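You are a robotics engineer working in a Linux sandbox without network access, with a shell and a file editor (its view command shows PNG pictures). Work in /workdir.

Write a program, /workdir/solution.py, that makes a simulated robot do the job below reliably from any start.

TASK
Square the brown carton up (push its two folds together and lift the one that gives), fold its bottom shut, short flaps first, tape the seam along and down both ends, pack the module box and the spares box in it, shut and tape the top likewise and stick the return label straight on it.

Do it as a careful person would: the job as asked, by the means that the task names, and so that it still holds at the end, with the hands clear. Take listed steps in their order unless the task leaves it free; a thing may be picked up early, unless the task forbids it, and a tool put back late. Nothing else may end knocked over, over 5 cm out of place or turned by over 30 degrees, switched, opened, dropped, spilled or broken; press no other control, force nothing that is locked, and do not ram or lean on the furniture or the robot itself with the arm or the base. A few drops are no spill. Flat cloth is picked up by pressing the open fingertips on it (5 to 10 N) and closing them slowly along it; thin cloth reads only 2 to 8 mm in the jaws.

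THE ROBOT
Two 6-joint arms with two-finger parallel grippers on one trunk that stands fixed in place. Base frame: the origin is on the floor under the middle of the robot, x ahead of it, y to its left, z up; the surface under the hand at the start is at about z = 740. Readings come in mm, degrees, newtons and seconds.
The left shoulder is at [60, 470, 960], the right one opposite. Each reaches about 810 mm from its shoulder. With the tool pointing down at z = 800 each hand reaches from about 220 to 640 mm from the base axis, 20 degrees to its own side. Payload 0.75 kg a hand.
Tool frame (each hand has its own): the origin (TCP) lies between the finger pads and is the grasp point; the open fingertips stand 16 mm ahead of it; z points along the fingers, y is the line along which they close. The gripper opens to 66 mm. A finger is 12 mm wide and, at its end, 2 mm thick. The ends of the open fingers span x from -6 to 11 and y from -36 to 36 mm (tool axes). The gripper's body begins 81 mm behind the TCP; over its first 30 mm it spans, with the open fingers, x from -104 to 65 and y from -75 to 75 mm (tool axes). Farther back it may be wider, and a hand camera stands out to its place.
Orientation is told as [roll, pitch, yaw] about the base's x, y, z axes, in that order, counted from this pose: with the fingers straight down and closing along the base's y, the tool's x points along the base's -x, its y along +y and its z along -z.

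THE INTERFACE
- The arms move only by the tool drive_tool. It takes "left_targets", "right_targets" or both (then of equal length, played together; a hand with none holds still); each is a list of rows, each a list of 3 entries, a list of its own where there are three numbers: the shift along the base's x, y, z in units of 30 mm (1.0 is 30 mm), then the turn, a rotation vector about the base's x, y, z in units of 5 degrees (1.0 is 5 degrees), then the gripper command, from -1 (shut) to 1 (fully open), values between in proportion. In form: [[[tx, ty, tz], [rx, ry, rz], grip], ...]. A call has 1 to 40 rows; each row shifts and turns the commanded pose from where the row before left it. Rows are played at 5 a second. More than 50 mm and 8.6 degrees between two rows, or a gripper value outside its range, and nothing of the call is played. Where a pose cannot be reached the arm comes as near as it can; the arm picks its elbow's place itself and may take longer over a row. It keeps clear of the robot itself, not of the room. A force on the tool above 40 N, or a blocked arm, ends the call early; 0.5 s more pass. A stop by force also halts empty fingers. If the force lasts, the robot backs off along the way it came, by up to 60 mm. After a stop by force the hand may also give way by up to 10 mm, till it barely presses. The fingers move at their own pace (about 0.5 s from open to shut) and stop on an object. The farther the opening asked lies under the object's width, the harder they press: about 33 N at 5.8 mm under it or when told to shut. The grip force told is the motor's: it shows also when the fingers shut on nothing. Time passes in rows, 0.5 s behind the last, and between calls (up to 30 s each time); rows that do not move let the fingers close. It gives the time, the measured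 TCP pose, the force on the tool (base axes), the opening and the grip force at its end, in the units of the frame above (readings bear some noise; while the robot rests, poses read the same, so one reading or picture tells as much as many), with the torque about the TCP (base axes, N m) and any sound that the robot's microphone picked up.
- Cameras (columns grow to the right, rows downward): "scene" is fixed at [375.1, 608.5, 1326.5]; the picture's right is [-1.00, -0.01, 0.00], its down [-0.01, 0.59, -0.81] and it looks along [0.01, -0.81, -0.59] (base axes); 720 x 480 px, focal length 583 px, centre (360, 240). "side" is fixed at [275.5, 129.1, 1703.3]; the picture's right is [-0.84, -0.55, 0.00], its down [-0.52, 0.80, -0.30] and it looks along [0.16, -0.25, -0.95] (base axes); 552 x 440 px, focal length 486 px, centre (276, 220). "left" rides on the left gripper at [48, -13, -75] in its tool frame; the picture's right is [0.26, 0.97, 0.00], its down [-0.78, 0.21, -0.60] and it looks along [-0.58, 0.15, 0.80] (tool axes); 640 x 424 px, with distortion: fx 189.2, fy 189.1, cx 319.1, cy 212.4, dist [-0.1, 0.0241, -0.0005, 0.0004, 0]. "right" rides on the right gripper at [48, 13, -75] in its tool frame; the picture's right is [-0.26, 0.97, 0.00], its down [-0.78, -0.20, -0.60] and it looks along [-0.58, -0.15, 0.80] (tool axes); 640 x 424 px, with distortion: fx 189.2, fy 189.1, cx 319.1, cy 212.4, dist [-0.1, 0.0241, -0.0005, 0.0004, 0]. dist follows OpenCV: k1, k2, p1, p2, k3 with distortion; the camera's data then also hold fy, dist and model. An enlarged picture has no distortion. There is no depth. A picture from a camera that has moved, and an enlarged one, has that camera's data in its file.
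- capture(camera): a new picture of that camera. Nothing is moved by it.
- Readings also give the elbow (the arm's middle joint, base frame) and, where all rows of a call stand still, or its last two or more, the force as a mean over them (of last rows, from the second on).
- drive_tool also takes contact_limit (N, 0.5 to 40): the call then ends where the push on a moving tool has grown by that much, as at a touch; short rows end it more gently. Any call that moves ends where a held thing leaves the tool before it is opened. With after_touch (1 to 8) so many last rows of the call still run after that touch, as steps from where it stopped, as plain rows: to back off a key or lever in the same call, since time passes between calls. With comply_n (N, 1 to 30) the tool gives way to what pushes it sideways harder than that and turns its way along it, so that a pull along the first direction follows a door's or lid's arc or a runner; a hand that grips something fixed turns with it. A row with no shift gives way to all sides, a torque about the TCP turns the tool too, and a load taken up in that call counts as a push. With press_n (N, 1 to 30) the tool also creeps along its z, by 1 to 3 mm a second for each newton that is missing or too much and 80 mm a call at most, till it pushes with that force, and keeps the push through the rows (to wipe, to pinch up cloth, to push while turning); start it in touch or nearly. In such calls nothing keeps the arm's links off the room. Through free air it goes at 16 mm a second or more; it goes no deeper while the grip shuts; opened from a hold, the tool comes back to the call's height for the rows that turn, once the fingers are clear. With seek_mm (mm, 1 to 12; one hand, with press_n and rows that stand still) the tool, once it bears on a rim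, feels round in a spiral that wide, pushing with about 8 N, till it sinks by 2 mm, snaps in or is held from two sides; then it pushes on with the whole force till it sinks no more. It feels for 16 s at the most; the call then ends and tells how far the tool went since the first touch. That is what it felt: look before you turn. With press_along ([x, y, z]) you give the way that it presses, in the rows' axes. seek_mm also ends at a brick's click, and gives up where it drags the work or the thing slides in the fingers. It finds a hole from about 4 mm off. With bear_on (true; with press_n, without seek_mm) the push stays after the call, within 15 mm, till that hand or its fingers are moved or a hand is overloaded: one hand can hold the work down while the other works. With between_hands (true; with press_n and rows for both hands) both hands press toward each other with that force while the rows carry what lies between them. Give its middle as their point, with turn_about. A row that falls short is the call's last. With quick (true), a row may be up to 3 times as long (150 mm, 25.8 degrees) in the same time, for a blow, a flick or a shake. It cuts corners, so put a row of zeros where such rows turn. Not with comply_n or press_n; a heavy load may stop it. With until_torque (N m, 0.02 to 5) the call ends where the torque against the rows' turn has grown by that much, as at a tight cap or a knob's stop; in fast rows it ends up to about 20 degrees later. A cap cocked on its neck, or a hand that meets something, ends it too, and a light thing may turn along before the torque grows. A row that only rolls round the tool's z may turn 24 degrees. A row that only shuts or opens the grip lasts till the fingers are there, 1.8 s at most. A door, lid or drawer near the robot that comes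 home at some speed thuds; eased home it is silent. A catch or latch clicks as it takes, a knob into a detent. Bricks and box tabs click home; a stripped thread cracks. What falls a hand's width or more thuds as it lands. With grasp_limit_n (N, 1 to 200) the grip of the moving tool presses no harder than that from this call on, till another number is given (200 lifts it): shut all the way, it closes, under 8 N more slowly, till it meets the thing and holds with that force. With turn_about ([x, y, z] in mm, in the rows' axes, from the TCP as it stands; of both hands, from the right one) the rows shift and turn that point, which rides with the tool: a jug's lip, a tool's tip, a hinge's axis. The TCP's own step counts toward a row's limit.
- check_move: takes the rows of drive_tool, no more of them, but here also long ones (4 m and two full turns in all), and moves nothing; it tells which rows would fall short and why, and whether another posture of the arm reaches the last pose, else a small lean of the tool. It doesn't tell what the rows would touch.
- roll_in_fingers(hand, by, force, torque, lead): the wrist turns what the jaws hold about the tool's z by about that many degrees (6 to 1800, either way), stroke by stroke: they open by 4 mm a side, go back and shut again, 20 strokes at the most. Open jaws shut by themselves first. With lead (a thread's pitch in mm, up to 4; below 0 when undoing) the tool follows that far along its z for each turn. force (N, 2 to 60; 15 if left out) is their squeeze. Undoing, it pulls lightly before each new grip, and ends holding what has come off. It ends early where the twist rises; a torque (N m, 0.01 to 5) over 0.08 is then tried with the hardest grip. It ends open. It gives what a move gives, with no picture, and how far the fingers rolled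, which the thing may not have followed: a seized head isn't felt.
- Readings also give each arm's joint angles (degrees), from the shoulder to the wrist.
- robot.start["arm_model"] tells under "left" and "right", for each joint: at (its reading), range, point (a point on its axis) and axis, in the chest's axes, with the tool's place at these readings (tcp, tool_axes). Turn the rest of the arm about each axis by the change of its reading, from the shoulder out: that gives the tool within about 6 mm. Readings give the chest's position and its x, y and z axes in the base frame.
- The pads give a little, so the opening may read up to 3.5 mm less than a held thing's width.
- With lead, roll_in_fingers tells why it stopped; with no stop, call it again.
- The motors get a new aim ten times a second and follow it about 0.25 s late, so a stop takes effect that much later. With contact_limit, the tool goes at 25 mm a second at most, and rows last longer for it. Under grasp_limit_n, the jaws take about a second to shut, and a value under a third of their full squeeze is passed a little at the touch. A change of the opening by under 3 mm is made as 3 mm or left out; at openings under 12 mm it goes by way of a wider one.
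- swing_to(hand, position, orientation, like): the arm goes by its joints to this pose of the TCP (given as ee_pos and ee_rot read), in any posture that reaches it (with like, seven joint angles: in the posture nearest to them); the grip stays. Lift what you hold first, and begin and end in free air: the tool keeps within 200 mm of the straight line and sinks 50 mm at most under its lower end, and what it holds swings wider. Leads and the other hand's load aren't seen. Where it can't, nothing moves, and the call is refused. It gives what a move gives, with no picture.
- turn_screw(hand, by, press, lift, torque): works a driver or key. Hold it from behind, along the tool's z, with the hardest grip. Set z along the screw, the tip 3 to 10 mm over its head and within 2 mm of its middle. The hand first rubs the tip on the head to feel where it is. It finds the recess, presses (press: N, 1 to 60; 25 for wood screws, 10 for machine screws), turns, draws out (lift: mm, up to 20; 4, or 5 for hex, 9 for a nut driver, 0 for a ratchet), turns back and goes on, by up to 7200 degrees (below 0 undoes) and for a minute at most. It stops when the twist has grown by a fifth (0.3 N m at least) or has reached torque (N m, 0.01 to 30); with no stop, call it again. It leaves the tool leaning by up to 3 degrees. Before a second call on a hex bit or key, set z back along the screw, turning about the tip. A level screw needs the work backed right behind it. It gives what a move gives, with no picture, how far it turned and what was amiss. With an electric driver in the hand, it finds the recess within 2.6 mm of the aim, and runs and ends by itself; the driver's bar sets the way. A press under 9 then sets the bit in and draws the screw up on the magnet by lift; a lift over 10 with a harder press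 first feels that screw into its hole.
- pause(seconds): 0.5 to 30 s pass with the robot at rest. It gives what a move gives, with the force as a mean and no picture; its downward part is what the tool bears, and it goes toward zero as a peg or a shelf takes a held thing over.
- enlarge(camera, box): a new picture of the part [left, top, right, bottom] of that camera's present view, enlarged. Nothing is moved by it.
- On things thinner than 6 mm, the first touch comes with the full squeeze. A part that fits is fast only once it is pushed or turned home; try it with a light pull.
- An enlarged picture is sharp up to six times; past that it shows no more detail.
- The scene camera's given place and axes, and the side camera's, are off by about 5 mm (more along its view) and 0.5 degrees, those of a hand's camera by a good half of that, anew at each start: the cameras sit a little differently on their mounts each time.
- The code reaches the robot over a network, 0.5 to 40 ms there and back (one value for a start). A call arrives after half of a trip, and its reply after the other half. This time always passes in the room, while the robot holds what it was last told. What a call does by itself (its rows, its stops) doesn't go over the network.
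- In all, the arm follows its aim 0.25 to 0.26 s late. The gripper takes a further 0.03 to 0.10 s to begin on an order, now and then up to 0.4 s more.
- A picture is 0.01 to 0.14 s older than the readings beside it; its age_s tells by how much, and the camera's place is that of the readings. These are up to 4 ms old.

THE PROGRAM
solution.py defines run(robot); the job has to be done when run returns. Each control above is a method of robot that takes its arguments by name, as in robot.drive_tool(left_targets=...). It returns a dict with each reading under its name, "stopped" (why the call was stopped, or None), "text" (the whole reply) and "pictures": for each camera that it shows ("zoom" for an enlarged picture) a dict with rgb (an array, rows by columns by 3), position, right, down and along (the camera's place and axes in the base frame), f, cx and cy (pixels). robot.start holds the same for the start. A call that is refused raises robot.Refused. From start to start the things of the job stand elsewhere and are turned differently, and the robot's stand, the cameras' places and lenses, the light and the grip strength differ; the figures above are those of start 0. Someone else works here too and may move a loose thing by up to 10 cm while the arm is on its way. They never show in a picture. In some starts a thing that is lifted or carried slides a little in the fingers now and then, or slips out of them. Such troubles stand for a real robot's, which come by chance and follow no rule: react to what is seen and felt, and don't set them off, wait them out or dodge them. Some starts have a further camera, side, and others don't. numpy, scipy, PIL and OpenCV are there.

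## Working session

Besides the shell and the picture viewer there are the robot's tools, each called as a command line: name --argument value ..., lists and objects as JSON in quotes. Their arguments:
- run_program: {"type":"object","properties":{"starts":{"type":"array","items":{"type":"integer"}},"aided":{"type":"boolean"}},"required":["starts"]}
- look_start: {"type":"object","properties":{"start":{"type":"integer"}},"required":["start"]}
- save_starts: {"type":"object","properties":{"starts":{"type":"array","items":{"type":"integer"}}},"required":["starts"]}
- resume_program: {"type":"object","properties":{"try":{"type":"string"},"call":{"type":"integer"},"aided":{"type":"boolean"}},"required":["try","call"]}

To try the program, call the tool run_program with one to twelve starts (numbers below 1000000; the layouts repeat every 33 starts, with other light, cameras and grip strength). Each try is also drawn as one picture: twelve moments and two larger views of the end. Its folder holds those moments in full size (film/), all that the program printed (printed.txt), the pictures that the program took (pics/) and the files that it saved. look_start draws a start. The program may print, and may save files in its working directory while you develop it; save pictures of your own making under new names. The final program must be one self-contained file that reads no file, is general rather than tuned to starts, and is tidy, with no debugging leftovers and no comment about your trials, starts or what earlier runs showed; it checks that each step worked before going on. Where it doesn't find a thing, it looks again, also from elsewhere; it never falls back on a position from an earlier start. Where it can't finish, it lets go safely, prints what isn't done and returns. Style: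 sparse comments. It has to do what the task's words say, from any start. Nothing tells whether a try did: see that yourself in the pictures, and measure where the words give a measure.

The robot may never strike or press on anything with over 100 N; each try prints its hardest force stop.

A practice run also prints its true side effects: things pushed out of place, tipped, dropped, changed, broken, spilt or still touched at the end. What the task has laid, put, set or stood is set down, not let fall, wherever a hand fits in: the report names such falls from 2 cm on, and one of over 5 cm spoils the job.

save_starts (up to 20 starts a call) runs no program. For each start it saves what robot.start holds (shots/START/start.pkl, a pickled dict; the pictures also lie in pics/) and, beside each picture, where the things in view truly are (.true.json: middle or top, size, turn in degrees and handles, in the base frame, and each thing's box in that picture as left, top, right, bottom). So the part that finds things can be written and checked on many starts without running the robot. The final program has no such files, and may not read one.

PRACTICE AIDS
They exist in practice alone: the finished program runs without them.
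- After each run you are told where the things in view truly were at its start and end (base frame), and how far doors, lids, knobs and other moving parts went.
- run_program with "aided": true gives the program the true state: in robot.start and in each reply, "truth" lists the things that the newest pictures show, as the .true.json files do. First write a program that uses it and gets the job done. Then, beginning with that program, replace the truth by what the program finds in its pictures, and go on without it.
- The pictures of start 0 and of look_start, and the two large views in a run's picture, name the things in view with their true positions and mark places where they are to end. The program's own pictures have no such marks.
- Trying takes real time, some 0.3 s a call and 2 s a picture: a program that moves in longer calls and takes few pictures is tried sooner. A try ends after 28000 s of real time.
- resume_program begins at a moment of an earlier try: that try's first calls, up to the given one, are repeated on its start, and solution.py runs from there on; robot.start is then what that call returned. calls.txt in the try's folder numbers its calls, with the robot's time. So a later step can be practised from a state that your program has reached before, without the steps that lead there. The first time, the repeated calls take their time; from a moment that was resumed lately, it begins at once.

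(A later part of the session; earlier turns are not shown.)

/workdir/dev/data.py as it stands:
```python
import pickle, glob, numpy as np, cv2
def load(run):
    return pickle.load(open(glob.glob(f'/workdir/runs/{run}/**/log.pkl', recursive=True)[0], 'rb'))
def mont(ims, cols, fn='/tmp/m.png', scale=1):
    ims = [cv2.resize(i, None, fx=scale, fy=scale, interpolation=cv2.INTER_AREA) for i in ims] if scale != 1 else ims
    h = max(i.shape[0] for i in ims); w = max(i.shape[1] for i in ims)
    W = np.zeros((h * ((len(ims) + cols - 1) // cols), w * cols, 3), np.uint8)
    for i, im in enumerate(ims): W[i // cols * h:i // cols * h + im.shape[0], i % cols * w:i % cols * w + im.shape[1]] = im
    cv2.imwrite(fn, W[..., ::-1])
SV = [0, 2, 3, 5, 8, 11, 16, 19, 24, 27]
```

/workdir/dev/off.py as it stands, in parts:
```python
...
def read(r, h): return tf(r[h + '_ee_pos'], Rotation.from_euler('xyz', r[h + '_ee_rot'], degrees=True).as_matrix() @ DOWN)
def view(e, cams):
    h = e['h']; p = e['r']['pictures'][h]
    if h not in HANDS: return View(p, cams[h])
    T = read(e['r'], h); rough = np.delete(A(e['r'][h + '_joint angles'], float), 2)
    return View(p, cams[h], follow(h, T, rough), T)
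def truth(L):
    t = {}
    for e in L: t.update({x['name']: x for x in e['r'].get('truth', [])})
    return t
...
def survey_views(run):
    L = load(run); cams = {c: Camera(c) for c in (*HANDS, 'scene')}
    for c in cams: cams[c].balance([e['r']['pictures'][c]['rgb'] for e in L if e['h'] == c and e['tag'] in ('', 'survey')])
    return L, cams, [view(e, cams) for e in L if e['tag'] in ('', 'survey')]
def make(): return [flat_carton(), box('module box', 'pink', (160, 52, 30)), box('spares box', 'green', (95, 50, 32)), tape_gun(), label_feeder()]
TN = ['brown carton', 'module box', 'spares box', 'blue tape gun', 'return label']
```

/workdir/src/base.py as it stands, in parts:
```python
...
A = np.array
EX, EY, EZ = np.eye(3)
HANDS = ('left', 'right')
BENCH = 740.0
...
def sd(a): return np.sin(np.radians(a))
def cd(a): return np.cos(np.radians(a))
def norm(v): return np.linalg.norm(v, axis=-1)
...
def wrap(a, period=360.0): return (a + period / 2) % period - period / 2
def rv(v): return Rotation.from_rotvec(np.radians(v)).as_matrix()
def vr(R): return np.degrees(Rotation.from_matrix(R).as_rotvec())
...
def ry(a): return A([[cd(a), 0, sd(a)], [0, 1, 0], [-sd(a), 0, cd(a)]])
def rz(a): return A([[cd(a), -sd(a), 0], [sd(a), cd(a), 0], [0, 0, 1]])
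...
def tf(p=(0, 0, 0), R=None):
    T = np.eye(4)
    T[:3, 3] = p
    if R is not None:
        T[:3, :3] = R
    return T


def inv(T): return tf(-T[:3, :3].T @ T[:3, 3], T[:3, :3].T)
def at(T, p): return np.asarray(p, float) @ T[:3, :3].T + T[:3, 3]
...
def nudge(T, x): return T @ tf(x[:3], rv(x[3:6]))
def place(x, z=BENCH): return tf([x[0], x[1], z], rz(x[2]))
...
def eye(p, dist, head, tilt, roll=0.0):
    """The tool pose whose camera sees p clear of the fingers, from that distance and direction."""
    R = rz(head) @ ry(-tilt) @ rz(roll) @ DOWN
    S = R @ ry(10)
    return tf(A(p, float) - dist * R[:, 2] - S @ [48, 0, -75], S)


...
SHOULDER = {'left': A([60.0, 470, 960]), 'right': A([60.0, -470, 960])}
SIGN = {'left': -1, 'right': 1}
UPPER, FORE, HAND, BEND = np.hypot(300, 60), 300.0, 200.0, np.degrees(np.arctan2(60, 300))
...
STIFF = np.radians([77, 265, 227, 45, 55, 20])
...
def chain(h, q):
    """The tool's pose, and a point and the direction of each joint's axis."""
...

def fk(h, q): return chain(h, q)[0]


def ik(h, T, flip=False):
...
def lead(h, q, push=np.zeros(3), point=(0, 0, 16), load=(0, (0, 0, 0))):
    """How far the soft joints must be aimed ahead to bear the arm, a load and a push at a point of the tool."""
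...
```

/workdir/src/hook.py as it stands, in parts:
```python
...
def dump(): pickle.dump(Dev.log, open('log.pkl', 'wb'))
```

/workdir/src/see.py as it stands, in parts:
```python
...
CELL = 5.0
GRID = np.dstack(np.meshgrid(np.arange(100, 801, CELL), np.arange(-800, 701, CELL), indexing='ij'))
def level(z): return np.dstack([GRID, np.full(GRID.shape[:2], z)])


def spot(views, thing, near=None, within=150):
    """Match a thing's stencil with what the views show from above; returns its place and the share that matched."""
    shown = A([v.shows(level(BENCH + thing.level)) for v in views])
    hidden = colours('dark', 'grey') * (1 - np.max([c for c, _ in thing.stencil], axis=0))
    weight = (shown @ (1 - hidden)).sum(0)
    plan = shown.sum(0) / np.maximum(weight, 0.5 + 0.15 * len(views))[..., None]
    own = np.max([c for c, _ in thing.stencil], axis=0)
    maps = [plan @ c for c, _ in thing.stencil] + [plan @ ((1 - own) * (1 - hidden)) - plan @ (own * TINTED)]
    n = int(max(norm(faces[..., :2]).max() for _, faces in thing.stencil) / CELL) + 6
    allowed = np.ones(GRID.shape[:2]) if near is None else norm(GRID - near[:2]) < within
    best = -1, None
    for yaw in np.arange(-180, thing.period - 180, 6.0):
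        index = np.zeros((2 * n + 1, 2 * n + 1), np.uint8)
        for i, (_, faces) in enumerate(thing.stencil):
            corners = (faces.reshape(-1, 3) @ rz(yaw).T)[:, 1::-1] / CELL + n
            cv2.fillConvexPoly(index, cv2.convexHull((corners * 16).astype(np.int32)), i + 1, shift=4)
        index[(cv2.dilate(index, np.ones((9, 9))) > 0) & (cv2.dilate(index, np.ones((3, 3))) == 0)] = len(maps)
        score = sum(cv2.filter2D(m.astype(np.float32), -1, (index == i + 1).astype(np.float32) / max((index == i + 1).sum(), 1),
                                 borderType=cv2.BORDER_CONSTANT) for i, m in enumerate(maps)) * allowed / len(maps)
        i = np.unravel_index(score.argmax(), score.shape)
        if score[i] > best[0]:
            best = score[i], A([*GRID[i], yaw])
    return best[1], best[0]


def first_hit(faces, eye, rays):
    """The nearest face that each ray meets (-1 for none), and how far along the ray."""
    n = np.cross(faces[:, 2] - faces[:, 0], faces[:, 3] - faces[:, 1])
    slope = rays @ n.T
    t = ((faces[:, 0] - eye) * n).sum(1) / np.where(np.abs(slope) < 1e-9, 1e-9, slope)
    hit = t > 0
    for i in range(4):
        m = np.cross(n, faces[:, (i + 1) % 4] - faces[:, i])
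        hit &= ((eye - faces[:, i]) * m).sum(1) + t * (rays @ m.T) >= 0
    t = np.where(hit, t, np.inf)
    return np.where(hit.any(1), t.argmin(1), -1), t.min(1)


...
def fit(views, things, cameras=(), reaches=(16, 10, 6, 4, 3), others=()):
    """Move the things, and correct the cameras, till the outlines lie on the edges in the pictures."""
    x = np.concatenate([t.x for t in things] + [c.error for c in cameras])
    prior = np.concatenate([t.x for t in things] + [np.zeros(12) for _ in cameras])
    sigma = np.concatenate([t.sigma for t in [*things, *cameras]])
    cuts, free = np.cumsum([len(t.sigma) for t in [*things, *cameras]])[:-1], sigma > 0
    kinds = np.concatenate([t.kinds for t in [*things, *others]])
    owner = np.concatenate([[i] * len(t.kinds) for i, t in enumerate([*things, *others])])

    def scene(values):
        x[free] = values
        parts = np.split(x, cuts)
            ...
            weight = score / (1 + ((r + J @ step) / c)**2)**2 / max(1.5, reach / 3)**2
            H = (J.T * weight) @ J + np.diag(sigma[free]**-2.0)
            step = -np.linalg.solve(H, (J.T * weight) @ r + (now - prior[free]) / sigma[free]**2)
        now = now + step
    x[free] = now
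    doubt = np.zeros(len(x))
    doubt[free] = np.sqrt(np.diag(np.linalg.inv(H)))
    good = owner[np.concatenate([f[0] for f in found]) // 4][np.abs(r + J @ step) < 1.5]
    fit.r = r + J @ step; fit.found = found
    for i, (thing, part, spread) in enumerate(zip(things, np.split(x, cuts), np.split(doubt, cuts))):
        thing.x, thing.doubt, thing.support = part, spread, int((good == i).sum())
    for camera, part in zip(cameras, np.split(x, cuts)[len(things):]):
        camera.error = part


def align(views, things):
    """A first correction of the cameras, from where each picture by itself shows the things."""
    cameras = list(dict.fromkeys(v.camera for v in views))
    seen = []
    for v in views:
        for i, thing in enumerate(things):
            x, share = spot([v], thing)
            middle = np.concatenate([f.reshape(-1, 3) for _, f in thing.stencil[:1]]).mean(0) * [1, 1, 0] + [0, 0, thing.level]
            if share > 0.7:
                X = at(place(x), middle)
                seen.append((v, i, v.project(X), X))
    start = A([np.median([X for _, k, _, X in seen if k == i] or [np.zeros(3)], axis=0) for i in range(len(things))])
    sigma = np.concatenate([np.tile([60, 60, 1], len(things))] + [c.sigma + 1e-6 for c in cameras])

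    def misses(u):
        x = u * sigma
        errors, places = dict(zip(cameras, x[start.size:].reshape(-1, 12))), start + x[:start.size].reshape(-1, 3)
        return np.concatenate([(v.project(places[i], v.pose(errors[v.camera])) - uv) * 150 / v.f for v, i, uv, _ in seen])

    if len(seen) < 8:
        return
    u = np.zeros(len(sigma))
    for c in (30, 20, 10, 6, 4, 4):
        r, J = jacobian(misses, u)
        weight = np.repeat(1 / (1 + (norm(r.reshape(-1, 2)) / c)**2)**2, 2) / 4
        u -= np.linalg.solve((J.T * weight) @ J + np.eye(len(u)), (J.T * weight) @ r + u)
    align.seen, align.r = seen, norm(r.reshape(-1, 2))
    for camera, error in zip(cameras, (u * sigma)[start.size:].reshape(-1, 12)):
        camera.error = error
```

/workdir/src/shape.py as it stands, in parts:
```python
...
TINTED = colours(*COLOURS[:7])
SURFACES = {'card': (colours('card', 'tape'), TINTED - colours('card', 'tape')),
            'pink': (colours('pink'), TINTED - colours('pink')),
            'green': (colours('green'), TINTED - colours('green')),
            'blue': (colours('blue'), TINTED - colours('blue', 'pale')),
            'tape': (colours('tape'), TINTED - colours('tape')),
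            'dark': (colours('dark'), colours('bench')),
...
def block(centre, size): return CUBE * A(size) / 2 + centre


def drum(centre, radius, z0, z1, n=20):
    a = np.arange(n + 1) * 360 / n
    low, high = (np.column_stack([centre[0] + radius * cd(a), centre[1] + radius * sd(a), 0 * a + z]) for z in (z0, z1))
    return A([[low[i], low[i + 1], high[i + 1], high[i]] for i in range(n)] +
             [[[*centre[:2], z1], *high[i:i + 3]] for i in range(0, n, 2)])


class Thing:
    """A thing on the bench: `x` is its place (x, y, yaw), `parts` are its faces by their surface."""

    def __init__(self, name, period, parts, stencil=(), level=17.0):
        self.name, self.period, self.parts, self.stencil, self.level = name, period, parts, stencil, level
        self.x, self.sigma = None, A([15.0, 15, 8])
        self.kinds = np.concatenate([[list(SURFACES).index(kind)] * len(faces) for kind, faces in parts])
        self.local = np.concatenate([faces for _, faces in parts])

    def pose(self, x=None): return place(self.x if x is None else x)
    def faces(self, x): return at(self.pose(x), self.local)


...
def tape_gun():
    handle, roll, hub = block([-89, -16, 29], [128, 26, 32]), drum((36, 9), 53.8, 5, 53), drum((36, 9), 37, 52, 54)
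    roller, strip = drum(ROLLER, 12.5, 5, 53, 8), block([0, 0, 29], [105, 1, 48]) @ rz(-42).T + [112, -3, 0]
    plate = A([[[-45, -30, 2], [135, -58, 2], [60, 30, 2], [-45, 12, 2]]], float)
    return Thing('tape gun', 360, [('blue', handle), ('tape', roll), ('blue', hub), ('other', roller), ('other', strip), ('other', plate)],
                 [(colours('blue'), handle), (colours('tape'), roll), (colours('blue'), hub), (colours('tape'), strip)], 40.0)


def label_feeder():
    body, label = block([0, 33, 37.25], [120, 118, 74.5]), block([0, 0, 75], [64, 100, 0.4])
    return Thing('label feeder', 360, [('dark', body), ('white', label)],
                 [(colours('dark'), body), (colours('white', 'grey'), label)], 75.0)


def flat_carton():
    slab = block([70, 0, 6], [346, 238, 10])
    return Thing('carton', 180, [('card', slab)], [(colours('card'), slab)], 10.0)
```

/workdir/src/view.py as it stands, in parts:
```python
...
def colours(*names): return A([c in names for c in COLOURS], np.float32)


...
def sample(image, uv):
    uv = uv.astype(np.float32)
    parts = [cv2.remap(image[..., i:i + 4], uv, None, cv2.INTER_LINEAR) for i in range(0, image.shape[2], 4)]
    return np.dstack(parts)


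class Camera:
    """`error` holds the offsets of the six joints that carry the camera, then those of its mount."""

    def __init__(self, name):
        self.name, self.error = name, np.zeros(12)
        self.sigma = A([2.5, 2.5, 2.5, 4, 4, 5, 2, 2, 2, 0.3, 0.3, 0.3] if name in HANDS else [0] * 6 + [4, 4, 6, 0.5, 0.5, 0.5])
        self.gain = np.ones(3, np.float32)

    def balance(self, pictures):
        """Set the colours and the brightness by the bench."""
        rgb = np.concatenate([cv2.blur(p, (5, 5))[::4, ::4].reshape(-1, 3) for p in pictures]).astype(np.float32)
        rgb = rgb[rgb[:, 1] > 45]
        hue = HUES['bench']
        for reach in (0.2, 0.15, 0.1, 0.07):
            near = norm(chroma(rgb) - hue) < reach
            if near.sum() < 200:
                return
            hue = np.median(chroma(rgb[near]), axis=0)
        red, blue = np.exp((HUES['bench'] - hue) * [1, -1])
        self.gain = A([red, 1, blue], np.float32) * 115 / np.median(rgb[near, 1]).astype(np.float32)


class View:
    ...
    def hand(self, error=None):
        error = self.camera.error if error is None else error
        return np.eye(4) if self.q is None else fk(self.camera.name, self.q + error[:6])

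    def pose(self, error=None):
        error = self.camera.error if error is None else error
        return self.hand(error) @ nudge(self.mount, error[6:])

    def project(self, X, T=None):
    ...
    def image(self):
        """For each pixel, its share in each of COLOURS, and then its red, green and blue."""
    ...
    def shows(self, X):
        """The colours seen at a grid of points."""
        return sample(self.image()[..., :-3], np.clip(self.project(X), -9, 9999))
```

View /tmp/m.png

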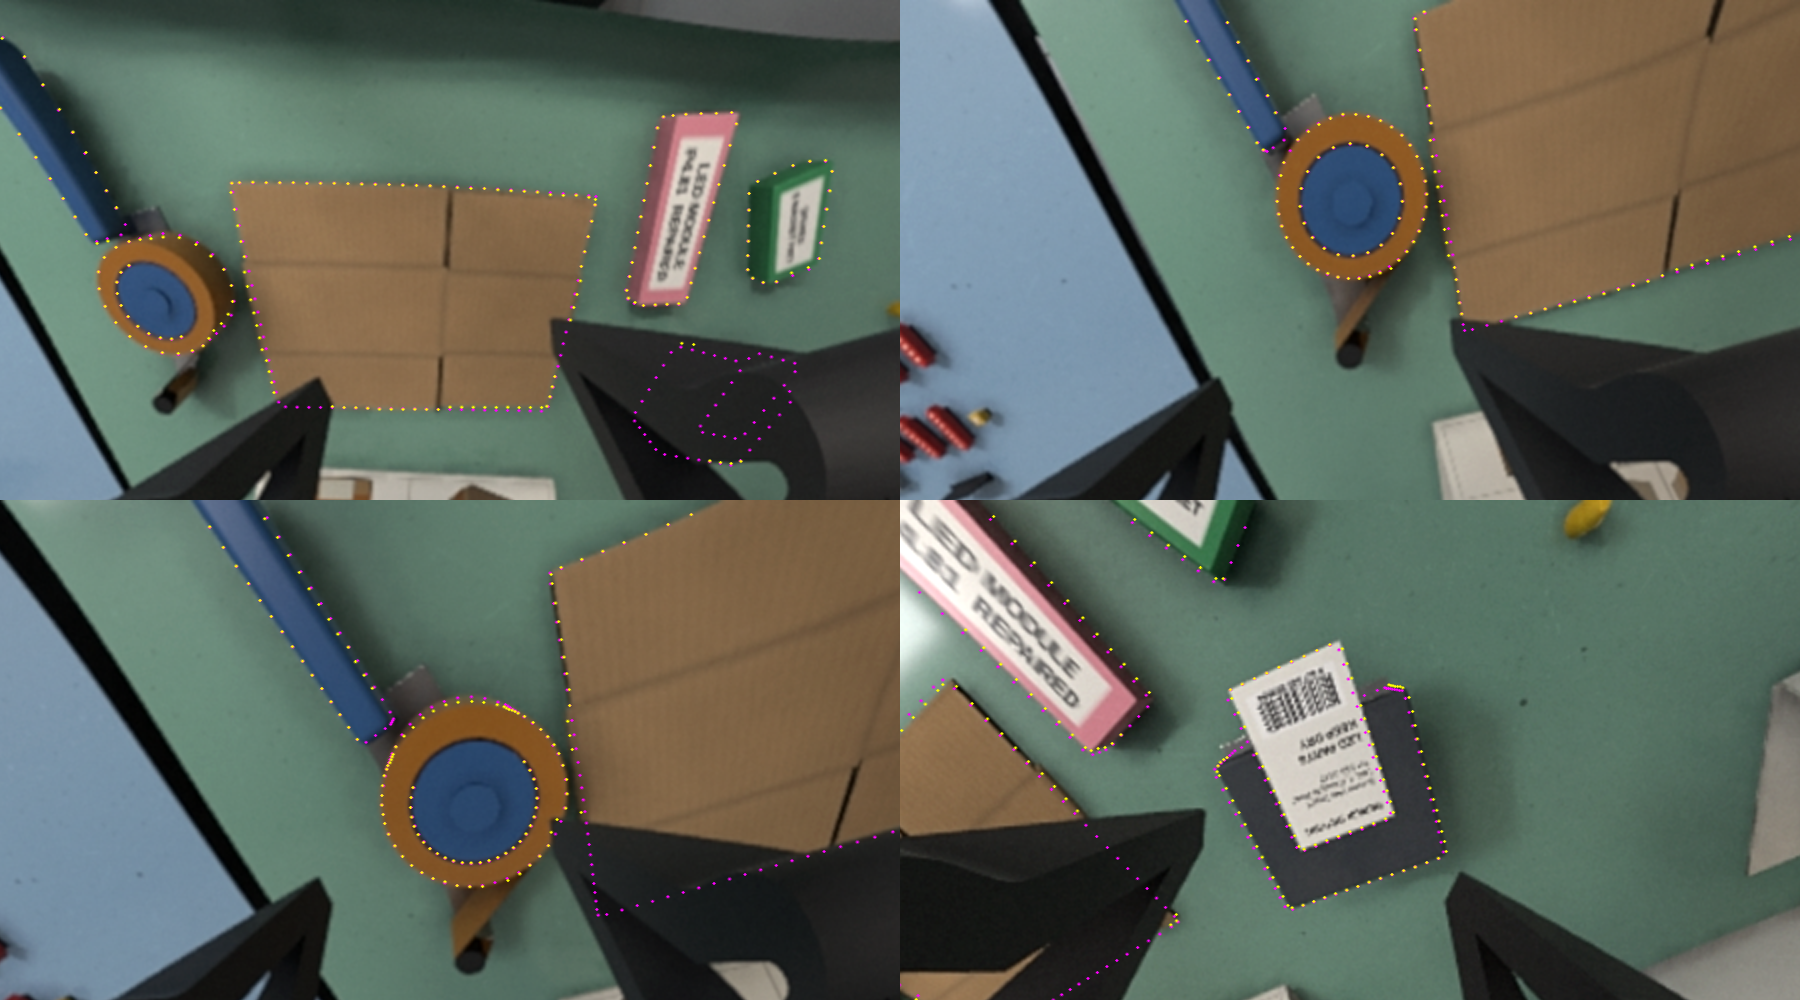

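```bash
cd /workdir/src; python3 - <<'EOF'
s=open('shape.py').read()
s=s.replace("block([-89, -16, 29], [128, 26, 32]), drum((36, 9), 53.8, 5, 53), drum((36, 9), 37, 52, 54)","block([-89.5, -17.5, 29], [128, 19.5, 30]), drum((35, 9), 53.8, 5, 53), drum((35, 9), 37, 52, 53.5)")
s=s.replace("block([0, 33, 37.25], [120, 118, 74.5]), block([0, 0, 75], [64, 100, 0.4])","block([0, 37, 37], [118, 108, 74]), block([0, 0, 75], [64.5, 101, 0.4])")
s=s.replace("block([70, 0, 6], [346, 238, 10])","block([69.5, 0, 6], [335, 238, 8])")
open('shape.py','w').write(s)
s=open('see.py').read()
s=s.replace("fit.r = r + J @ step; fit.found = found","fit.r = r + J @ step; fit.found = found; fit.H = H")
open('see.py','w').write(s)
EOF
cd ../dev; cat > a4.py <<'EOF'
exec(open('off.py').read())
import copy, os
out = {}
for s in map(int, sys.argv[1:]):
    L, cams, V = survey_views(f'081_start{s}'); t = truth(L); things = make()
    align(V, things[:3])
    for th, n in zip(things, TN): th.x = A([*t[n]['centre'][:2], t[n]['yaw']], float); th.sigma = A([.3, .3, .3])
    V = [view(e, cams) for e in L]
    fit(V, things, list(cams.values()))
    print(s, f'rms {np.median(np.abs(fit.r)) * 1.48:.2f}', *[c.error for c in cams.values()])
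    W = []
    for v in V:
        c = copy.copy(v.camera); c.sigma = A([0] * 6 + [8, 8, 8, 1.5, 1.5, 1.5]); c.error = c.error.copy(); w = copy.copy(v); w.camera = c; W.append(w)
    fit(W, things, [w.camera for w in W], reaches=(6, 4, 3))
    print('   free', f'rms {np.median(np.abs(fit.r)) * 1.48:.2f}')
    rows = [dict(h=w.camera.name, q=w.q, mount=w.mount, T=w.pose(), H=fit.H[15 + 6 * i:21 + 6 * i, 15 + 6 * i:21 + 6 * i], n=len(fit.found[i][0]), tag=L[i]['tag']) for i, w in enumerate(W)]
    pickle.dump(rows, open(f'/tmp/free{s}.pkl', 'wb'))
    pickle.dump(([th.x for th in things], {c: cams[c].error for c in cams}), open(f'/tmp/cal{s}.pkl', 'wb'))
EOF
export OMP_NUM_THREADS=1; (python3 a4.py 0 2 3 5 8 > /tmp/o1 &  python3 a4.py 11 16 19 24 27 > /tmp/o2; wait); cat /tmp/o1 /tmp/o2
```

```text
0 rms 0.68 [ 1.   0.1  0.6 -1.2 -2.5  2.6 -2.   0.9 -2.8 -0.3  0.   0.1] [ 0.5 -0.5  0.8 -1.3 -1.2 -1.2 -1.3 -1.4 -0.7  0.1  0.4  0.3] [ 0.   0.   0.   0.   0.   0.   1.5 -2.1 -3.1 -0.5  0.1  0. ]
   free rms 0.39
2 rms 0.67 [-0.4 -0.1 -0.   0.7  0.9 -2.2  3.8 -0.7  3.   0.2  0.3  0.1] [-0.1  0.6 -0.6 -0.6  1.4 -2.5  4.4  2.5  7.6  0.1 -0.  -0.1] [ 0.   0.   0.   0.   0.   0.  -5.5 -0.9 -4.9 -0.7 -0.3  0.3]
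   free rms 0.43
3 rms 0.63 [ 0.2  0.2 -0.1 -0.4 -0.4  2.6 -1.7  1.4  4.1 -0.2  0.3  0.2] [ 0.7 -0.1  0.5 -1.5 -1.  -0.6 -3.3 -1.1  4.1 -0.2  0.3  0.3] [ 0.   0.   0.   0.   0.   0.  -1.2 -1.2  8.  -0.7 -0.2  0.3]
   free rms 0.49
5 rms 0.73 [-0.1  0.1 -0.2 -0.   0.7 -0.7  1.3 -0.8 -2.8  0.   0.3  0.2] [ 0.9 -0.7  1.4 -1.4 -2.6 -0.1 -4.4 -1.9 -2.6 -0.3  0.   0.1] [  0.    0.    0.    0.    0.    0.    0.9   0.7 -10.4  -0.3   0.4  -0.1]
   free rms 0.47
8 rms 0.68 [-1.9 -0.7  0.8  6.3 -1.5  1.1  3.6  0.2 -1.2 -0.2 -0.  -0.1] [ 0.7  0.3 -0.3 -2.2  0.5  3.1  1.2  0.1 -0.9 -0.3 -0.  -0. ] [ 0.   0.   0.   0.   0.   0.   1.5 -4.1 -4.5  0.3  0.4 -0. ]
   free rms 0.43
11 rms 0.76 [ 0.1  0.4 -0.5 -0.9  1.  -2.6 -2.   0.4 -3.5  0.2 -0.2 -0.1] [-0.1  0.7 -1.1 -0.7  2.1  2.   0.7  1.1  4.5  0.  -0.3 -0.2] [ 0.   0.   0.   0.   0.   0.   0.6  1.6  5.8  0.2 -0.1  0.2]
   free rms 0.47
16 rms 0.64 [ 0.1  0.1 -0.1 -1.   1.  -2.8  2.2 -0.6 -0.7  0.1  0.3  0.2] [-0.1  0.1 -0.  -0.2  0.9  3.6  0.1  2.4  0.8 -0.4  0.   0.1] [ 0.   0.   0.   0.   0.   0.  -0.5  0.3  1.4 -0.1  0.2 -0.2]
   free rms 0.48
19 rms 0.61 [-1.1 -0.4  0.6  2.9 -0.5 -0.7  0.1  0.5  1.2 -0.5 -0.  -0. ] [-0.7  0.1 -0.5  1.3  1.8 -2.9  4.8 -0.3 -2.9 -0.2  0.1 -0. ] [ 0.   0.   0.   0.   0.   0.   4.2 -3.9 -0.3 -0.2  0.3  0.3]
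   free rms 0.45
24 rms 0.66 [-1.   0.1  0.1  3.2 -0.2  0.6  0.4 -1.   3.  -0.7  0.1  0.1] [ 1.6  0.1 -0.  -4.5  0.5 -1.8  1.2 -0.6  6.4 -0.1 -0.1 -0.1] [ 0.   0.   0.   0.   0.   0.   2.  -4.2 -3.   0.5  0.2 -0.2]
   free rms 0.47
27 rms 0.84 [ 0.2  0.8 -1.4 -2.3  3.2 -6.7  1.3  0.5  5.7  0.1  0.2  0.2] [-0.6 -0.6  0.8  1.8 -0.7  0.2 -1.   0.7 -6.5 -0.3  0.1  0.1] [ 0.   0.   0.   0.   0.   0.   0.5  4.1 -7.9 -0.2 -0.1  0.7]
   free rms 0.46
```

```bash
cd /workdir/dev; cat > a5.py <<'EOF'
exec(open('off.py').read())
from scipy.optimize import least_squares
np.set_printoptions(precision=2)
def torq(h, q):
    return lead(h, q) * STIFF
def fk2(h, q, dl):
    s = SIGN[h]; R0 = rz(s * q[0]); elbow = SHOULDER[h] + R0 @ ry(q[1]) @ [60 + dl[0], dl[4], 300 + dl[1]]
    R2 = R0 @ ry(q[1] + q[2]); w = elbow + (FORE + dl[2]) * R2[:, 2]; R = R2 @ rz(s * q[3]) @ ry(q[4]) @ rz(s * q[5])
    return tf(w + (HAND + dl[3]) * R[:, 2], R)
def handtq(h, q):
    T, P, ax = chain(h, q); return (ax * np.cross(at(T, [0, 0, -100]) - P, 8 * EZ)).sum(1) / 1000 + torq(h, q)
def model(r, p, terms):
    h = r['h']; q = r['q'] + p[:6]; i = 12; B = np.eye(4); dl = np.zeros(5); ex = np.zeros(3)
    if 'base' in terms: B = tf(SHOULDER[h] + p[i:i + 3], rv([p[i + 3], p[i + 4], 0])) @ tf(-SHOULDER[h]); i += 5
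    if 'shift' in terms: B = tf(p[i:i + 3]); i += 3
    if 'len' in terms: dl = p[i:i + 5]; i += 5
    if 'grav' in terms: q = q + p[i:i + 6] * r['tq']; i += 6
    if 'gain' in terms: q = q + p[i:i + 6] * (r['q'] - r['qm']) / 100; i += 6
    if 'lash' in terms: q = q + p[i:i + 6] * np.tanh(r['tq'] / 0.1); i += 6
    if 'dir' in terms: q = q + p[i:i + 6] * r['dir']; i += 6
    if 'sin' in terms: q = q + p[i:i + 6] * sd(r['q']) + p[i + 6:i + 12] * cd(r['q']); i += 12
    return B @ fk2(h, q, dl) @ nudge(r['mount'], p[6:12])
SG = dict(base=[5, 5, 5, .5, .5], shift=[5] * 3, len=[3] * 5, grav=[1, .3, .3, 2, 2, 2], gain=[1] * 6, lash=[.5] * 6, dir=[.5] * 6, sin=[1] * 12)
data = {}
for s in SV:
    R = pickle.load(open(f'/tmp/free{s}.pkl', 'rb'))
    for h in HANDS:
        rows = [r for r in R if r['h'] == h]
        for k, r in enumerate(rows):
            r['tq'] = handtq(h, r['q']); r['qm'] = np.mean([x['q'] for x in rows], 0); r['W'] = np.linalg.cholesky(r['H']).T
            r['dir'] = np.sign(r['q'] - rows[k - 1]['q']) * (k > 0)
        data[s, h] = rows
def solve(rows, terms):
    sg = A([3, 3, 3, 5, 5, 5, 3, 3, 3, .3, .3, .3] + sum((SG[t] for t in SG if t in terms), []), float)
    def d(r, p): D = inv(r['T']) @ model(r, p, terms); return np.r_[D[:3, 3], vr(D[:3, :3])]
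    f = lambda p: np.concatenate([r['W'] @ d(r, p) * 1.5 for r in rows] + [p / sg])
    o = least_squares(f, 0 * sg)
    return o.x, (o.fun[:-len(sg)]**2).mean(), A([d(r, o.x) for r in rows])
if __name__ == '__main__':
  for terms in ([], ['base'], ['shift'], ['len'], ['grav'], ['gain'], ['lash'], ['dir'], ['sin']):
    o = [solve(rows, terms) for rows in data.values()]
    P = A([x[0] for x in o])
    print(terms, f'chi {np.mean([x[1] for x in o]):.2f}', 'rms', np.sqrt((np.vstack([x[2] for x in o])**2).mean(0)), 'mount sd', P[:, 6:9].std(0))
    if terms: print('    mean L', P[::2, 12:].mean(0), 'R', P[1::2, 12:].mean(0), 'sd', P[:, 12:].std(0))
EOF
python3 a5.py
```

```text
[] chi 4.94 rms [2.24 2.1  1.34 0.34 0.3  0.25] mount sd [2.53 1.18 4.28]
['base'] chi 1.06 rms [1.35 1.64 0.99 0.29 0.21 0.14] mount sd [1.79 1.21 3.73]
    mean L [0.62 0.57 1.33 0.08 0.04] R [-0.71  0.64 -0.88  0.18 -0.18] sd [4.38 1.7  2.14 0.16 0.29]
['shift'] chi 1.36 rms [1.43 1.8  1.24 0.33 0.22 0.17] mount sd [1.82 1.18 3.81]
    mean L [0.64 0.63 1.28] R [-0.47  1.36 -0.09] sd [4.34 1.39 1.7 ]
['len'] chi 3.17 rms [1.86 1.96 1.47 0.35 0.26 0.18] mount sd [1.89 1.18 2.51]
    mean L [ 0.21  0.89 -0.5   0.34  0.29] R [-0.01  0.13  0.52  0.37 -0.21] sd [0.59 2.37 2.37 1.7  1.91]
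['grav'] chi 3.42 rms [1.96 1.9  1.33 0.32 0.27 0.19] mount sd [2.16 1.26 3.67]
    mean L [-0.   -0.01  0.09  0.1  -0.1   0.  ] R [-0.    0.02  0.22  0.01 -0.09  0.  ] sd [0.   0.07 0.23 0.4  0.36 0.  ]
['gain'] chi 2.19 rms [1.6  1.94 1.2  0.33 0.24 0.19] mount sd [1.74 1.83 3.65]
    mean L [ 0.07  0.31  0.14  0.08 -0.08  0.03] R [-0.06  0.44  0.33  0.02  0.15  0.1 ] sd [0.63 0.78 0.33 0.47 0.49 0.08]
['lash'] chi 4.37 rms [2.21 2.1  1.35 0.34 0.31 0.23] mount sd [2.27 1.53 4.02]
    mean L [-0.   -0.    0.    0.04  0.01  0.  ] R [ 0.   -0.   -0.    0.01  0.02  0.  ] sd [0.   0.01 0.01 0.09 0.1  0.  ]
['dir'] chi 3.52 rms [1.93 1.99 1.39 0.34 0.26 0.25] mount sd [2.19 1.06 4.3 ]
    mean L [-0.   -0.01 -0.03 -0.   -0.04 -0.  ] R [ 0.    0.02  0.01 -0.   -0.02  0.04] sd [0.03 0.16 0.12 0.06 0.11 0.09]
['sin'] chi 1.60 rms [1.59 1.88 1.14 0.32 0.22 0.18] mount sd [1.75 1.83 3.6 ]
    mean L [-0.07  0.09  0.42  0.08  0.13  0.01 -0.14 -0.31 -0.04 -0.05  0.06  0.07] R [ 0.    0.28  0.67  0.08  0.97  0.01  0.09  0.01 -0.4   0.12 -0.02  0.12] sd [0.51 0.46 0.63 0.28 1.19 0.09 0.36 0.62 0.29 0.49 0.43 0.14]
```

```bash
cd /workdir/dev; cat > a6.py <<'EOF'
__name__ = 'x'
exec(open('a5.py').read())
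for s in SV:
    o = [solve(data[s, h], ['base']) for h in HANDS]
    print(s, *[f'{x[0][12:]} m{x[0][6:9]} chi {x[1]:.1f} |' for x in o])
for terms in (['base', 'len'], ['base', 'grav'], ['base', 'gain'], ['base', 'lash'], ['base', 'dir']):
    o = [solve(rows, terms) for rows in data.values()]
    P = A([x[0] for x in o])
    print(terms, f'chi {np.mean([x[1] for x in o]):.2f}', 'rms', np.sqrt((np.vstack([x[2] for x in o])**2).mean(0)), 'mount sd', P[:, 6:9].std(0))
    if terms: print('    mean L', P[::2, 17:].mean(0), 'R', P[1::2, 17:].mean(0), 'sd', P[:, 17:].std(0))
EOF
python3 a6.py; python3 - <<'EOF'
import pickle, numpy as np
for s in (0,2,5,27):
    r=pickle.load(open(f'/workdir/shots/{s}/start.pkl','rb'))
    print(s, r['chest position'], [r['arm_model'][h]['joints'][0]['point'] if 'joints' in r['arm_model'][h] else list(r['arm_model'][h])[:3] for h in ('left','right')])
EOF
```

```text
0 [-7.04 -0.7   1.71  0.26  0.19] m[-2.06  1.39  0.65] chi 0.8 | [-5.44  0.96 -3.1   0.17 -0.62] m[-0.13 -0.29 -0.42] chi 0.8 |
2 [4.09 0.17 3.26 0.07 0.45] m[ 3.98 -1.56  2.27] chi 0.7 | [ 4.04  1.35  3.96  0.08 -0.29] m[2.79 2.07 7.38] chi 0.9 |
3 [-1.31 -0.6   1.94  0.09 -0.21] m[-1.46  1.19  4.63] chi 0.6 | [-3.72  0.29  1.95  0.12  0.07] m[-1.16 -2.18  6.26] chi 1.9 |
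5 [ 1.62 -0.19 -0.04  0.04 -0.33] m[ 1.77 -0.94 -3.77] chi 0.7 | [-10.13   0.91  -2.92   0.12  -0.19] m[-2.2   0.07 -1.41] chi 1.6 |
8 [-5.33  5.25  0.74 -0.29  0.05] m[ 0.58 -0.25  0.68] chi 0.8 | [1.44 0.53 0.17 0.2  0.14] m[ 1.02  0.31 -1.57] chi 0.6 |
11 [ 3.57 -0.21  0.19 -0.01 -0.39] m[-1.47 -0.18 -4.1 ] chi 1.5 | [ 3.51  0.64 -0.28  0.02 -0.07] m[-1.01  1.81  3.34] chi 1.1 |
16 [ 4.1  -0.54  1.56  0.31  0.22] m[ 3.05 -0.71 -1.97] chi 1.0 | [ 2.6   0.92 -0.46  0.23  0.24] m[-0.52  2.16 -0.17] chi 0.3 |
19 [0.26 1.81 2.19 0.09 0.18] m[-0.32  0.42  2.21] chi 1.0 | [ 1.68 -0.62 -4.67  0.46 -0.63] m[ 3.09  1.91 -5.22] chi 1.5 |
24 [-1.43  2.2   0.77 -0.03 -0.  ] m[-0.17 -0.85  4.48] chi 1.1 | [ 1.42  3.82 -1.63  0.07 -0.24] m[-0.68 -0.49  4.25] chi 1.9 |
27 [ 7.64 -1.47  0.99  0.27  0.23] m[1.68 0.35 3.21] chi 0.8 | [-2.51 -2.39 -1.82  0.37 -0.21] m[ 0.9   1.09 -6.  ] chi 1.5 |
['base', 'len'] chi 0.92 rms [1.31 1.62 0.95 0.29 0.2  0.14] mount sd [1.83 1.26 2.47]
    mean L [ 0.21  0.85 -0.3   0.4  -0.5 ] R [ 0.07 -0.03  0.17  0.03  0.56] sd [0.22 0.91 0.85 1.62 0.94]
['base', 'grav'] chi 0.88 rms [1.33 1.6  0.95 0.29 0.2  0.14] mount sd [1.83 1.38 3.09]
    mean L [ 0.   -0.02  0.05  0.04 -0.09  0.  ] R [ 0.    0.    0.08 -0.05 -0.17  0.  ] sd [0.   0.02 0.13 0.26 0.23 0.  ]
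['base', 'gain'] chi 0.77 rms [1.25 1.6  0.95 0.28 0.19 0.14] mount sd [1.79 1.64 3.52]
    mean L [0.19 0.41 0.14 0.08 0.04 0.03] R [ 0.21  0.18  0.09 -0.06 -0.01  0.12] sd [0.23 0.3  0.23 0.29 0.29 0.07]
['base', 'lash'] chi 0.97 rms [1.35 1.6  0.98 0.29 0.21 0.14] mount sd [1.83 1.16 3.5 ]
    mean L [-0.   -0.   -0.    0.01 -0.02  0.  ] R [-0.   -0.01  0.   -0.01 -0.02  0.  ] sd [0.   0.01 0.01 0.05 0.06 0.  ]
['base', 'dir'] chi 0.79 rms [1.31 1.62 0.95 0.28 0.19 0.14] mount sd [1.77 1.23 3.61]
    mean L [ 0.01  0.01 -0.01  0.   -0.02 -0.01] R [-0.01 -0.   -0.02 -0.   -0.02  0.07] sd [0.02 0.08 0.07 0.04 0.04 0.06]
0 [0.1, 0.0, 960.0] [['at', 'range', 'point'], ['at', 'range', 'point']]
2 [0.1, 0.0, 960.0] [['at', 'range', 'point'], ['at', 'range', 'point']]
5 [0.1, 0.1, 960.0] [['at', 'range', 'point'], ['at', 'range', 'point']]
27 [-0.2, -0.0, 959.9] [['at', 'range', 'point'], ['at', 'range', 'point']]
```

```bash
cd /workdir/src; python3 - <<'EOF'
s=open('view.py').read()
s=s.replace('''    """`error` holds the offsets of the six joints that carry the camera, then those of its mount."""

    def __init__(self, name):
        self.name, self.error = name, np.zeros(12)
        self.sigma = A([2.5, 2.5, 2.5, 4, 4, 5, 2, 2, 2, 0.3, 0.3, 0.3] if name in HANDS else [0] * 6 + [4, 4, 6, 0.5, 0.5, 0.5])
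        self.gain = np.ones(3, np.float32)
''','''    """`error` holds what is amiss in the joints that carry the camera, in the arm's foot and in the mount."""

    def __init__(self, name):
        self.name, self.error, self.gain = name, np.zeros(18), np.ones(3, np.float32)
        self.sigma = A([1, 0.7, 1, 3, 2.5, 4, 4, 2.5, 2.5, 0.25, 0.25, 0, 2, 2, 4, 0.3, 0.3, 0.3] if name in HANDS else
                       [0] * 12 + [3, 3, 7, 0.4, 0.4, 0.4])
''')
s=s.replace("fk(self.camera.name, self.q + error[:6])","foot(self.camera.name, error) @ fk(self.camera.name, self.q + error[:6])")
s=s.replace("nudge(self.mount, error[6:])","nudge(self.mount, error[12:])")
open('view.py','w').write(s)
s=open('base.py').read()
s=s.replace('''def fk(h, q): return chain(h, q)[0]
''','''def fk(h, q): return chain(h, q)[0]
def foot(h, error): return nudge(tf(SHOULDER[h]), error[6:12]) @ tf(-SHOULDER[h])
''')
open('base.py','w').write(s)

s=open('shape.py').read()
i=s.index('class Thing:')
s=s[:i]+'''def circle(centre, radius):
    a = np.arange(0, 360, 18)
    return np.column_stack([cd(a), sd(a)]) * radius + centre


def border(centre, size):
    corners = A([[-1, -1], [1, -1], [1, 1], [-1, 1], [-1, -1]]) * A(size) / 2 + centre
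    return np.vstack([np.linspace(a, b, int(norm(b - a) * 16 / sum(size)) + 2, endpoint=False) for a, b in zip(corners, corners[1:])])


class Thing:
    """A thing on the bench at `x` (x, y, yaw). `parts` are its faces, `stencil` is how it looks from above."""

    def __init__(self, name, period, parts, stencil=(), level=17.0):
        self.name, self.period, self.parts, self.stencil, self.level = name, period, parts, stencil, level
        self.x, self.sigma = None, A([15.0, 15, 8])
        self.kinds = np.concatenate([[list(SURFACES).index(kind)] * len(faces) for kind, faces in parts])
        self.local = np.concatenate([faces for _, faces in parts])

    def pose(self, x=None): return place(self.x if x is None else x)
    def faces(self, x): return at(self.pose(x), self.local)


def box(name, colour, size):
    size = A(size, float)
    thing = Thing(name, 180, [(colour, block([0, 0, size[2] / 2], size))],
                  [(colours(colour), border(0, size[:2] - 3)), (colours(colour, 'white', 'grey'), border(0, size[:2] - 30)),
                   (SURFACES[colour][1], border(0, size[:2] + 40))], size[2] * 0.7)
    thing.size = size
    return thing


ROLLER, ROLL, HANDLE = A([141.5, -51, 0]), A([35, 9, 0]), A([-89.5, -17.5, 0])


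def tape_gun():
    mid = A([0, 0, 29])
    strip = block(mid, [105, 1, 48]) @ rz(-42).T + [112, -3, 0]
    plate = A([[[-45, -30, 2], [135, -58, 2], [60, 30, 2], [-45, 12, 2]]], float)
    return Thing('tape gun', 360,
                 [('blue', block(HANDLE + mid, [128, 19.5, 30])), ('tape', drum(ROLL, 53.8, 5, 53)), ('blue', drum(ROLL, 37, 52, 53.5)),
                  ('other', drum(ROLLER, 12.5, 5, 53, 8)), ('other', strip), ('other', plate)],
                 [(colours('tape'), circle(ROLL[:2], 47)), (colours('blue'), circle(ROLL[:2], 22)),
                  (colours('blue'), border(HANDLE[:2], (110, 6))), (SURFACES['blue'][1], border(HANDLE[:2] - [15, 0], (135, 60)))], 45.0)


def label_feeder():
    return Thing('label feeder', 360, [('dark', block([0, 37, 37], [118, 108, 74])), ('white', block([0, 0, 75], [64.5, 101, 0.4]))],
                 [(colours('white', 'grey'), border(0, (52, 88))), (colours('dark'), border([0, 44], (96, 76))[10:]),
                  (TINTED, border([0, 20], (165, 185)))], 75.0)


def flat_carton():
    return Thing('carton', 180, [('card', block([69.5, 0, 6], [335, 238, 8]))],
                 [(colours('card'), border([70, 0], (315, 218))), (SURFACES['card'][1], border([70, 0], (360, 262)))], 10.0)
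'''
open('shape.py','w').write(s)

s=open('see.py').read()
i=s.index('def spot'); j=s.index('def first_hit')
s=s[:i]+'''def cells(image, P):
    """The values of a map of the bench at these points."""
    i = np.clip(np.rint((P[..., :2] - GRID[0, 0]) / CELL), 0, A(GRID.shape[:2]) - 1).astype(int)
    return image[i[..., 0], i[..., 1]]


def spot(views, thing, near=None, within=150):
    """Match a thing's stencil with what the views show from above; returns its place and the share that matched."""
    shown = sum(v.shows(level(BENCH + thing.level)) for v in views)
    known = np.max([TINTED, colours('white')] + [c for c, _ in thing.stencil], axis=0)
    plan = shown / np.maximum(shown @ known, 0.7 + 0.1 * len(views))[..., None]
    maps = [(plan @ c).astype(np.float32) for c, _ in thing.stencil]
    likely = cv2.blur(maps[0], (21, 21))[::2, ::2] * (1 if near is None else norm(GRID[::2, ::2] - near[:2]) < within)
    P = GRID[::2, ::2][likely >= max(0.3 * likely.max(), 0.01)]
    best = A([0.0, 0, 0]), 0.0
    for yaw in np.arange(-180, thing.period - 180, 7.5) if len(P) else ():
        shares = [cells(m, P[:, None] + points @ rz(yaw)[:2, :2].T).mean(1) for m, (_, points) in zip(maps, thing.stencil)]
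        share = np.prod(shares, axis=0)**(1 / len(maps))
        if share.max() > best[1]:
            best = A([*P[share.argmax()], yaw]), share.max()
    return best


'''+s[j:]
s=s.replace("[np.zeros(12) for _ in cameras]","[0 * c.error for c in cameras]").replace(".reshape(-1, 12)",".reshape(len(cameras), -1)")
s=s.replace("""            middle = np.concatenate([f.reshape(-1, 3) for _, f in thing.stencil[:1]]).mean(0) * [1, 1, 0] + [0, 0, thing.level]
            if share > 0.7:
                X = at(place(x), middle)
""","""            if share > 0.72:
                X = at(place(x), [*thing.stencil[0][1].mean(0), thing.level])
""")
s+='''

def heights(views, things):
    """Where the bench is, and how high whatever else may stand on it: space is free where bench shows through it."""
    Z = A([1, 15, 30, 45, 65, 90, 120, 160, 210, 280.0])
    free = np.zeros((len(Z), *GRID.shape[:2]), bool)
    for v in views:
        clear = (v.image()[..., :-3] @ colours('bench') > 0.7).astype(np.uint8)
        T = v.pose()
        for face in np.concatenate([t.faces(t.x) for t in things]):
            if ((face - T[:3, 3]) @ T[:3, 2] > 0.4 * norm(face - T[:3, 3])).all():
                rim = v.project(np.linspace(face, np.roll(face, -1, 0), 6, axis=1).reshape(-1, 3), T).round().astype(np.int32)
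                cv2.polylines(cv2.fillPoly(clear, [rim], 1), [rim], True, 1, 7)
        clear = cv2.erode(clear, np.ones((3, 3))).astype(np.float32)[..., None]
        for i, z in enumerate(Z):
            free[i] |= sample(clear, np.clip(v.project(level(BENCH + z), T), -9, 9999))[..., 0] > 0.9
    _, parts, stats, _ = cv2.connectedComponentsWithStats(cv2.morphologyEx(free[0].astype(np.uint8), cv2.MORPH_OPEN, np.ones((5, 5))))
    hull = cv2.convexHull(cv2.findNonZero((parts == 1 + stats[1:, 4].argmax()).astype(np.uint8)))
    bench = cv2.fillConvexPoly(np.zeros(GRID.shape[:2], np.uint8), hull, 1) > 0
    free[-1] = True
    inland = cv2.erode(bench.astype(np.uint8), np.ones((5, 5))) > 0
    return bench, np.where(inland | (GRID[..., 0] > 560), Z[free.argmax(0)] - 1, 0)
'''
open('see.py','w').write(s)
EOF
cd ../dev; cat > a2.py <<'EOF'
exec(open('off.py').read())
def errs(things, t):
    out = []
    for th, n in zip(things, TN):
        g = t[n]; x = th.x.copy()
        out.append(A([x[0] - g['centre'][0], x[1] - g['centre'][1], wrap(x[2] - g['yaw'], th.period)]))
    return ' '.join(str(e.round(1)) for e in out)
for s in map(int, sys.argv[1:]):
    L, cams, V = survey_views(f'081_start{s}'); t = truth(L); things = make(); t0 = time.time()
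    align(V, things[:4]); print(s, 'align', len(align.seen), np.sort(align.r)[[len(align.r) // 2, -3, -2, -1]], [sum(i == k for _, i, _, _ in align.seen) for k in range(4)], end=' ')
    sh = []
    for th in things: th.x, q = spot(V, th); sh.append(int(q * 100))
    print(sh, max(np.abs(eval(errs(things, t).replace(']', ' ').replace('[', ' ').strip().replace('  ', ' ').replace('  ', ' ').replace('  ', ' ').replace(' ', ',')))))
    fit(V, things, list(cams.values()))
    B, H = heights(V, things)
    print('  fit', errs(things, t), f'rms {np.median(np.abs(fit.r)) * 1.48:.2f} {time.time() - t0:.0f}s')
    pickle.dump(([th.x for th in things], {c: cams[c].error for c in cams}, B, H), open(f'/tmp/cal{s}.pkl', 'wb'))
EOF
cat > a7.py <<'EOF'
exec(open('off.py').read())
ims = []
for s in SV:
    X, _, B, H = pickle.load(open(f'/tmp/cal{s}.pkl', 'rb'))
    im = cv2.applyColorMap(np.clip(np.sqrt(H) * 15, 0, 255).astype(np.uint8), cv2.COLORMAP_JET)[..., ::-1].copy(); im[H == 0] = 255; im[(H == 0) & ~B] = 190
    im = cv2.resize(im, None, fx=2, fy=2, interpolation=cv2.INTER_NEAREST)
    for th, x in zip(make(), X):
        for f in th.faces(x): cv2.polylines(im, [((f[:, :2] - GRID[0, 0]) / CELL * 2)[:, ::-1].astype(np.int32)], True, (0, 0, 0))
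    ims.append(im[::-1, ::-1])
mont(ims, 3)
EOF
export OMP_NUM_THREADS=1; (python3 a2.py 0 2 3 5 8 > /tmp/o1 &  python3 a2.py 11 16 19 24 27 > /tmp/o2; wait); cat /tmp/o1 /tmp/o2; python3 a7.py
```

```text
0 align 34 [  1.3   4.2 146.5 150.9] [8, 11, 12, 3] [85, 82, 79, 58, 75] 26.0
  fit [ 2.8 -0.3  0.1] [3.9 0.  0.1] [ 5.   0.8 -0.6] [ 5.7 -0.2  0. ] [ 4.7 -0.2  0.3] rms 0.45 10s
2 align 31 [  1.7   7.8   9.  140.3] [8, 10, 7, 6] [88, 87, 83, 63, 73] 8.0
  fit [-5.9 -3.8  0.2] [-6.4 -1.5  0.3] [-5.6 -1.6  0.1] [-4.8 -1.9  0.1] [-5.8 -1.5 -0.2] rms 0.44 10s
3 align 36 [  1.5   9.4   9.9 165.9] [11, 7, 12, 6] [87, 81, 86, 62, 69] 6.0
  fit [ 1.  -0.5  0.5] [0.2 1.3 0.5] [0.9 1.7 0.2] [2.6 1.4 0.1] [0.5 1.2 0.6] rms 0.51 10s
5 align 35 [  1.1   2.5   3.4 150. ] [9, 10, 10, 6] [89, 87, 81, 73, 72] 12.0
  fit [4.6 0.7 1. ] [5.2 1.1 0.3] [5.3 2.  0.8] [8.9 3.1 0.7] [4.9 1.9 0.7] rms 0.49 11s
8 align 25 [ 1.6  5.2  8.4 13.1] [7, 7, 6, 5] [79, 78, 78, 53, 65] 10.0
  fit [ 2.3 -3.1 -0.2] [ 1.7 -1.5  0.3] [ 2.  -1.6  0.2] [ 1.5 -0.5 -0.3] [ 1.9 -1.7  0.4] rms 0.45 9s
11 align 27 [ 1.7 32.4 32.8 33. ] [7, 9, 6, 5] [87, 87, 71, 72, 71] 8.0
  fit [-3.2 -0.4  0.2] [-3.7  1.7  0.1] [-3.7  2.1  0.7] [-0.5 -0.1 -0.1] [-2.9  1.8 -0.2] rms 0.50 10s
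16 align 29 [  1.    3.6   3.7 171. ] [6, 8, 8, 7] [88, 82, 79, 78, 74] 10.0
  fit [-3.9 -0.3  0.8] [-3.9 -0.   0.1] [-2.5  0.4  0.3] [-1.8  0.8  0.3] [-3.4  0.4 -0.2] rms 0.51 10s
19 align 30 [  1.4 135.2 145.1 201.1] [7, 10, 9, 4] [87, 83, 80, 68, 71] 10.0
  fit [-3.4 -2.2  0.3] [-0.6 -0.9 -0.6] [-0.6 -1.  -0.7] [-0.3 -1.1 -0.2] [-1.  -1.3  0.1] rms 0.51 10s
24 align 29 [  1.    3.7 188.7 192.1] [5, 8, 9, 7] [84, 82, 81, 59, 71] 8.0
  fit [-2.2 -5.9  0.4] [-0.6 -3.5 -0.4] [ 0.5 -2.9 -0.6] [-2.5 -3.8  0.2] [ 0.2 -3.6 -0.3] rms 0.53 10s
27 align 32 [  1.4  11.9  24.4 190.6] [7, 12, 9, 4] [85, 83, 79, 72, 69] 9.0
  fit [-1.3  4.3  0.5] [-3.   4.2  0.6] [-3.9  4.9  0.1] [2.8 5.8 1.2] [-3.5  6.1  0.4] rms 0.49 10s
```

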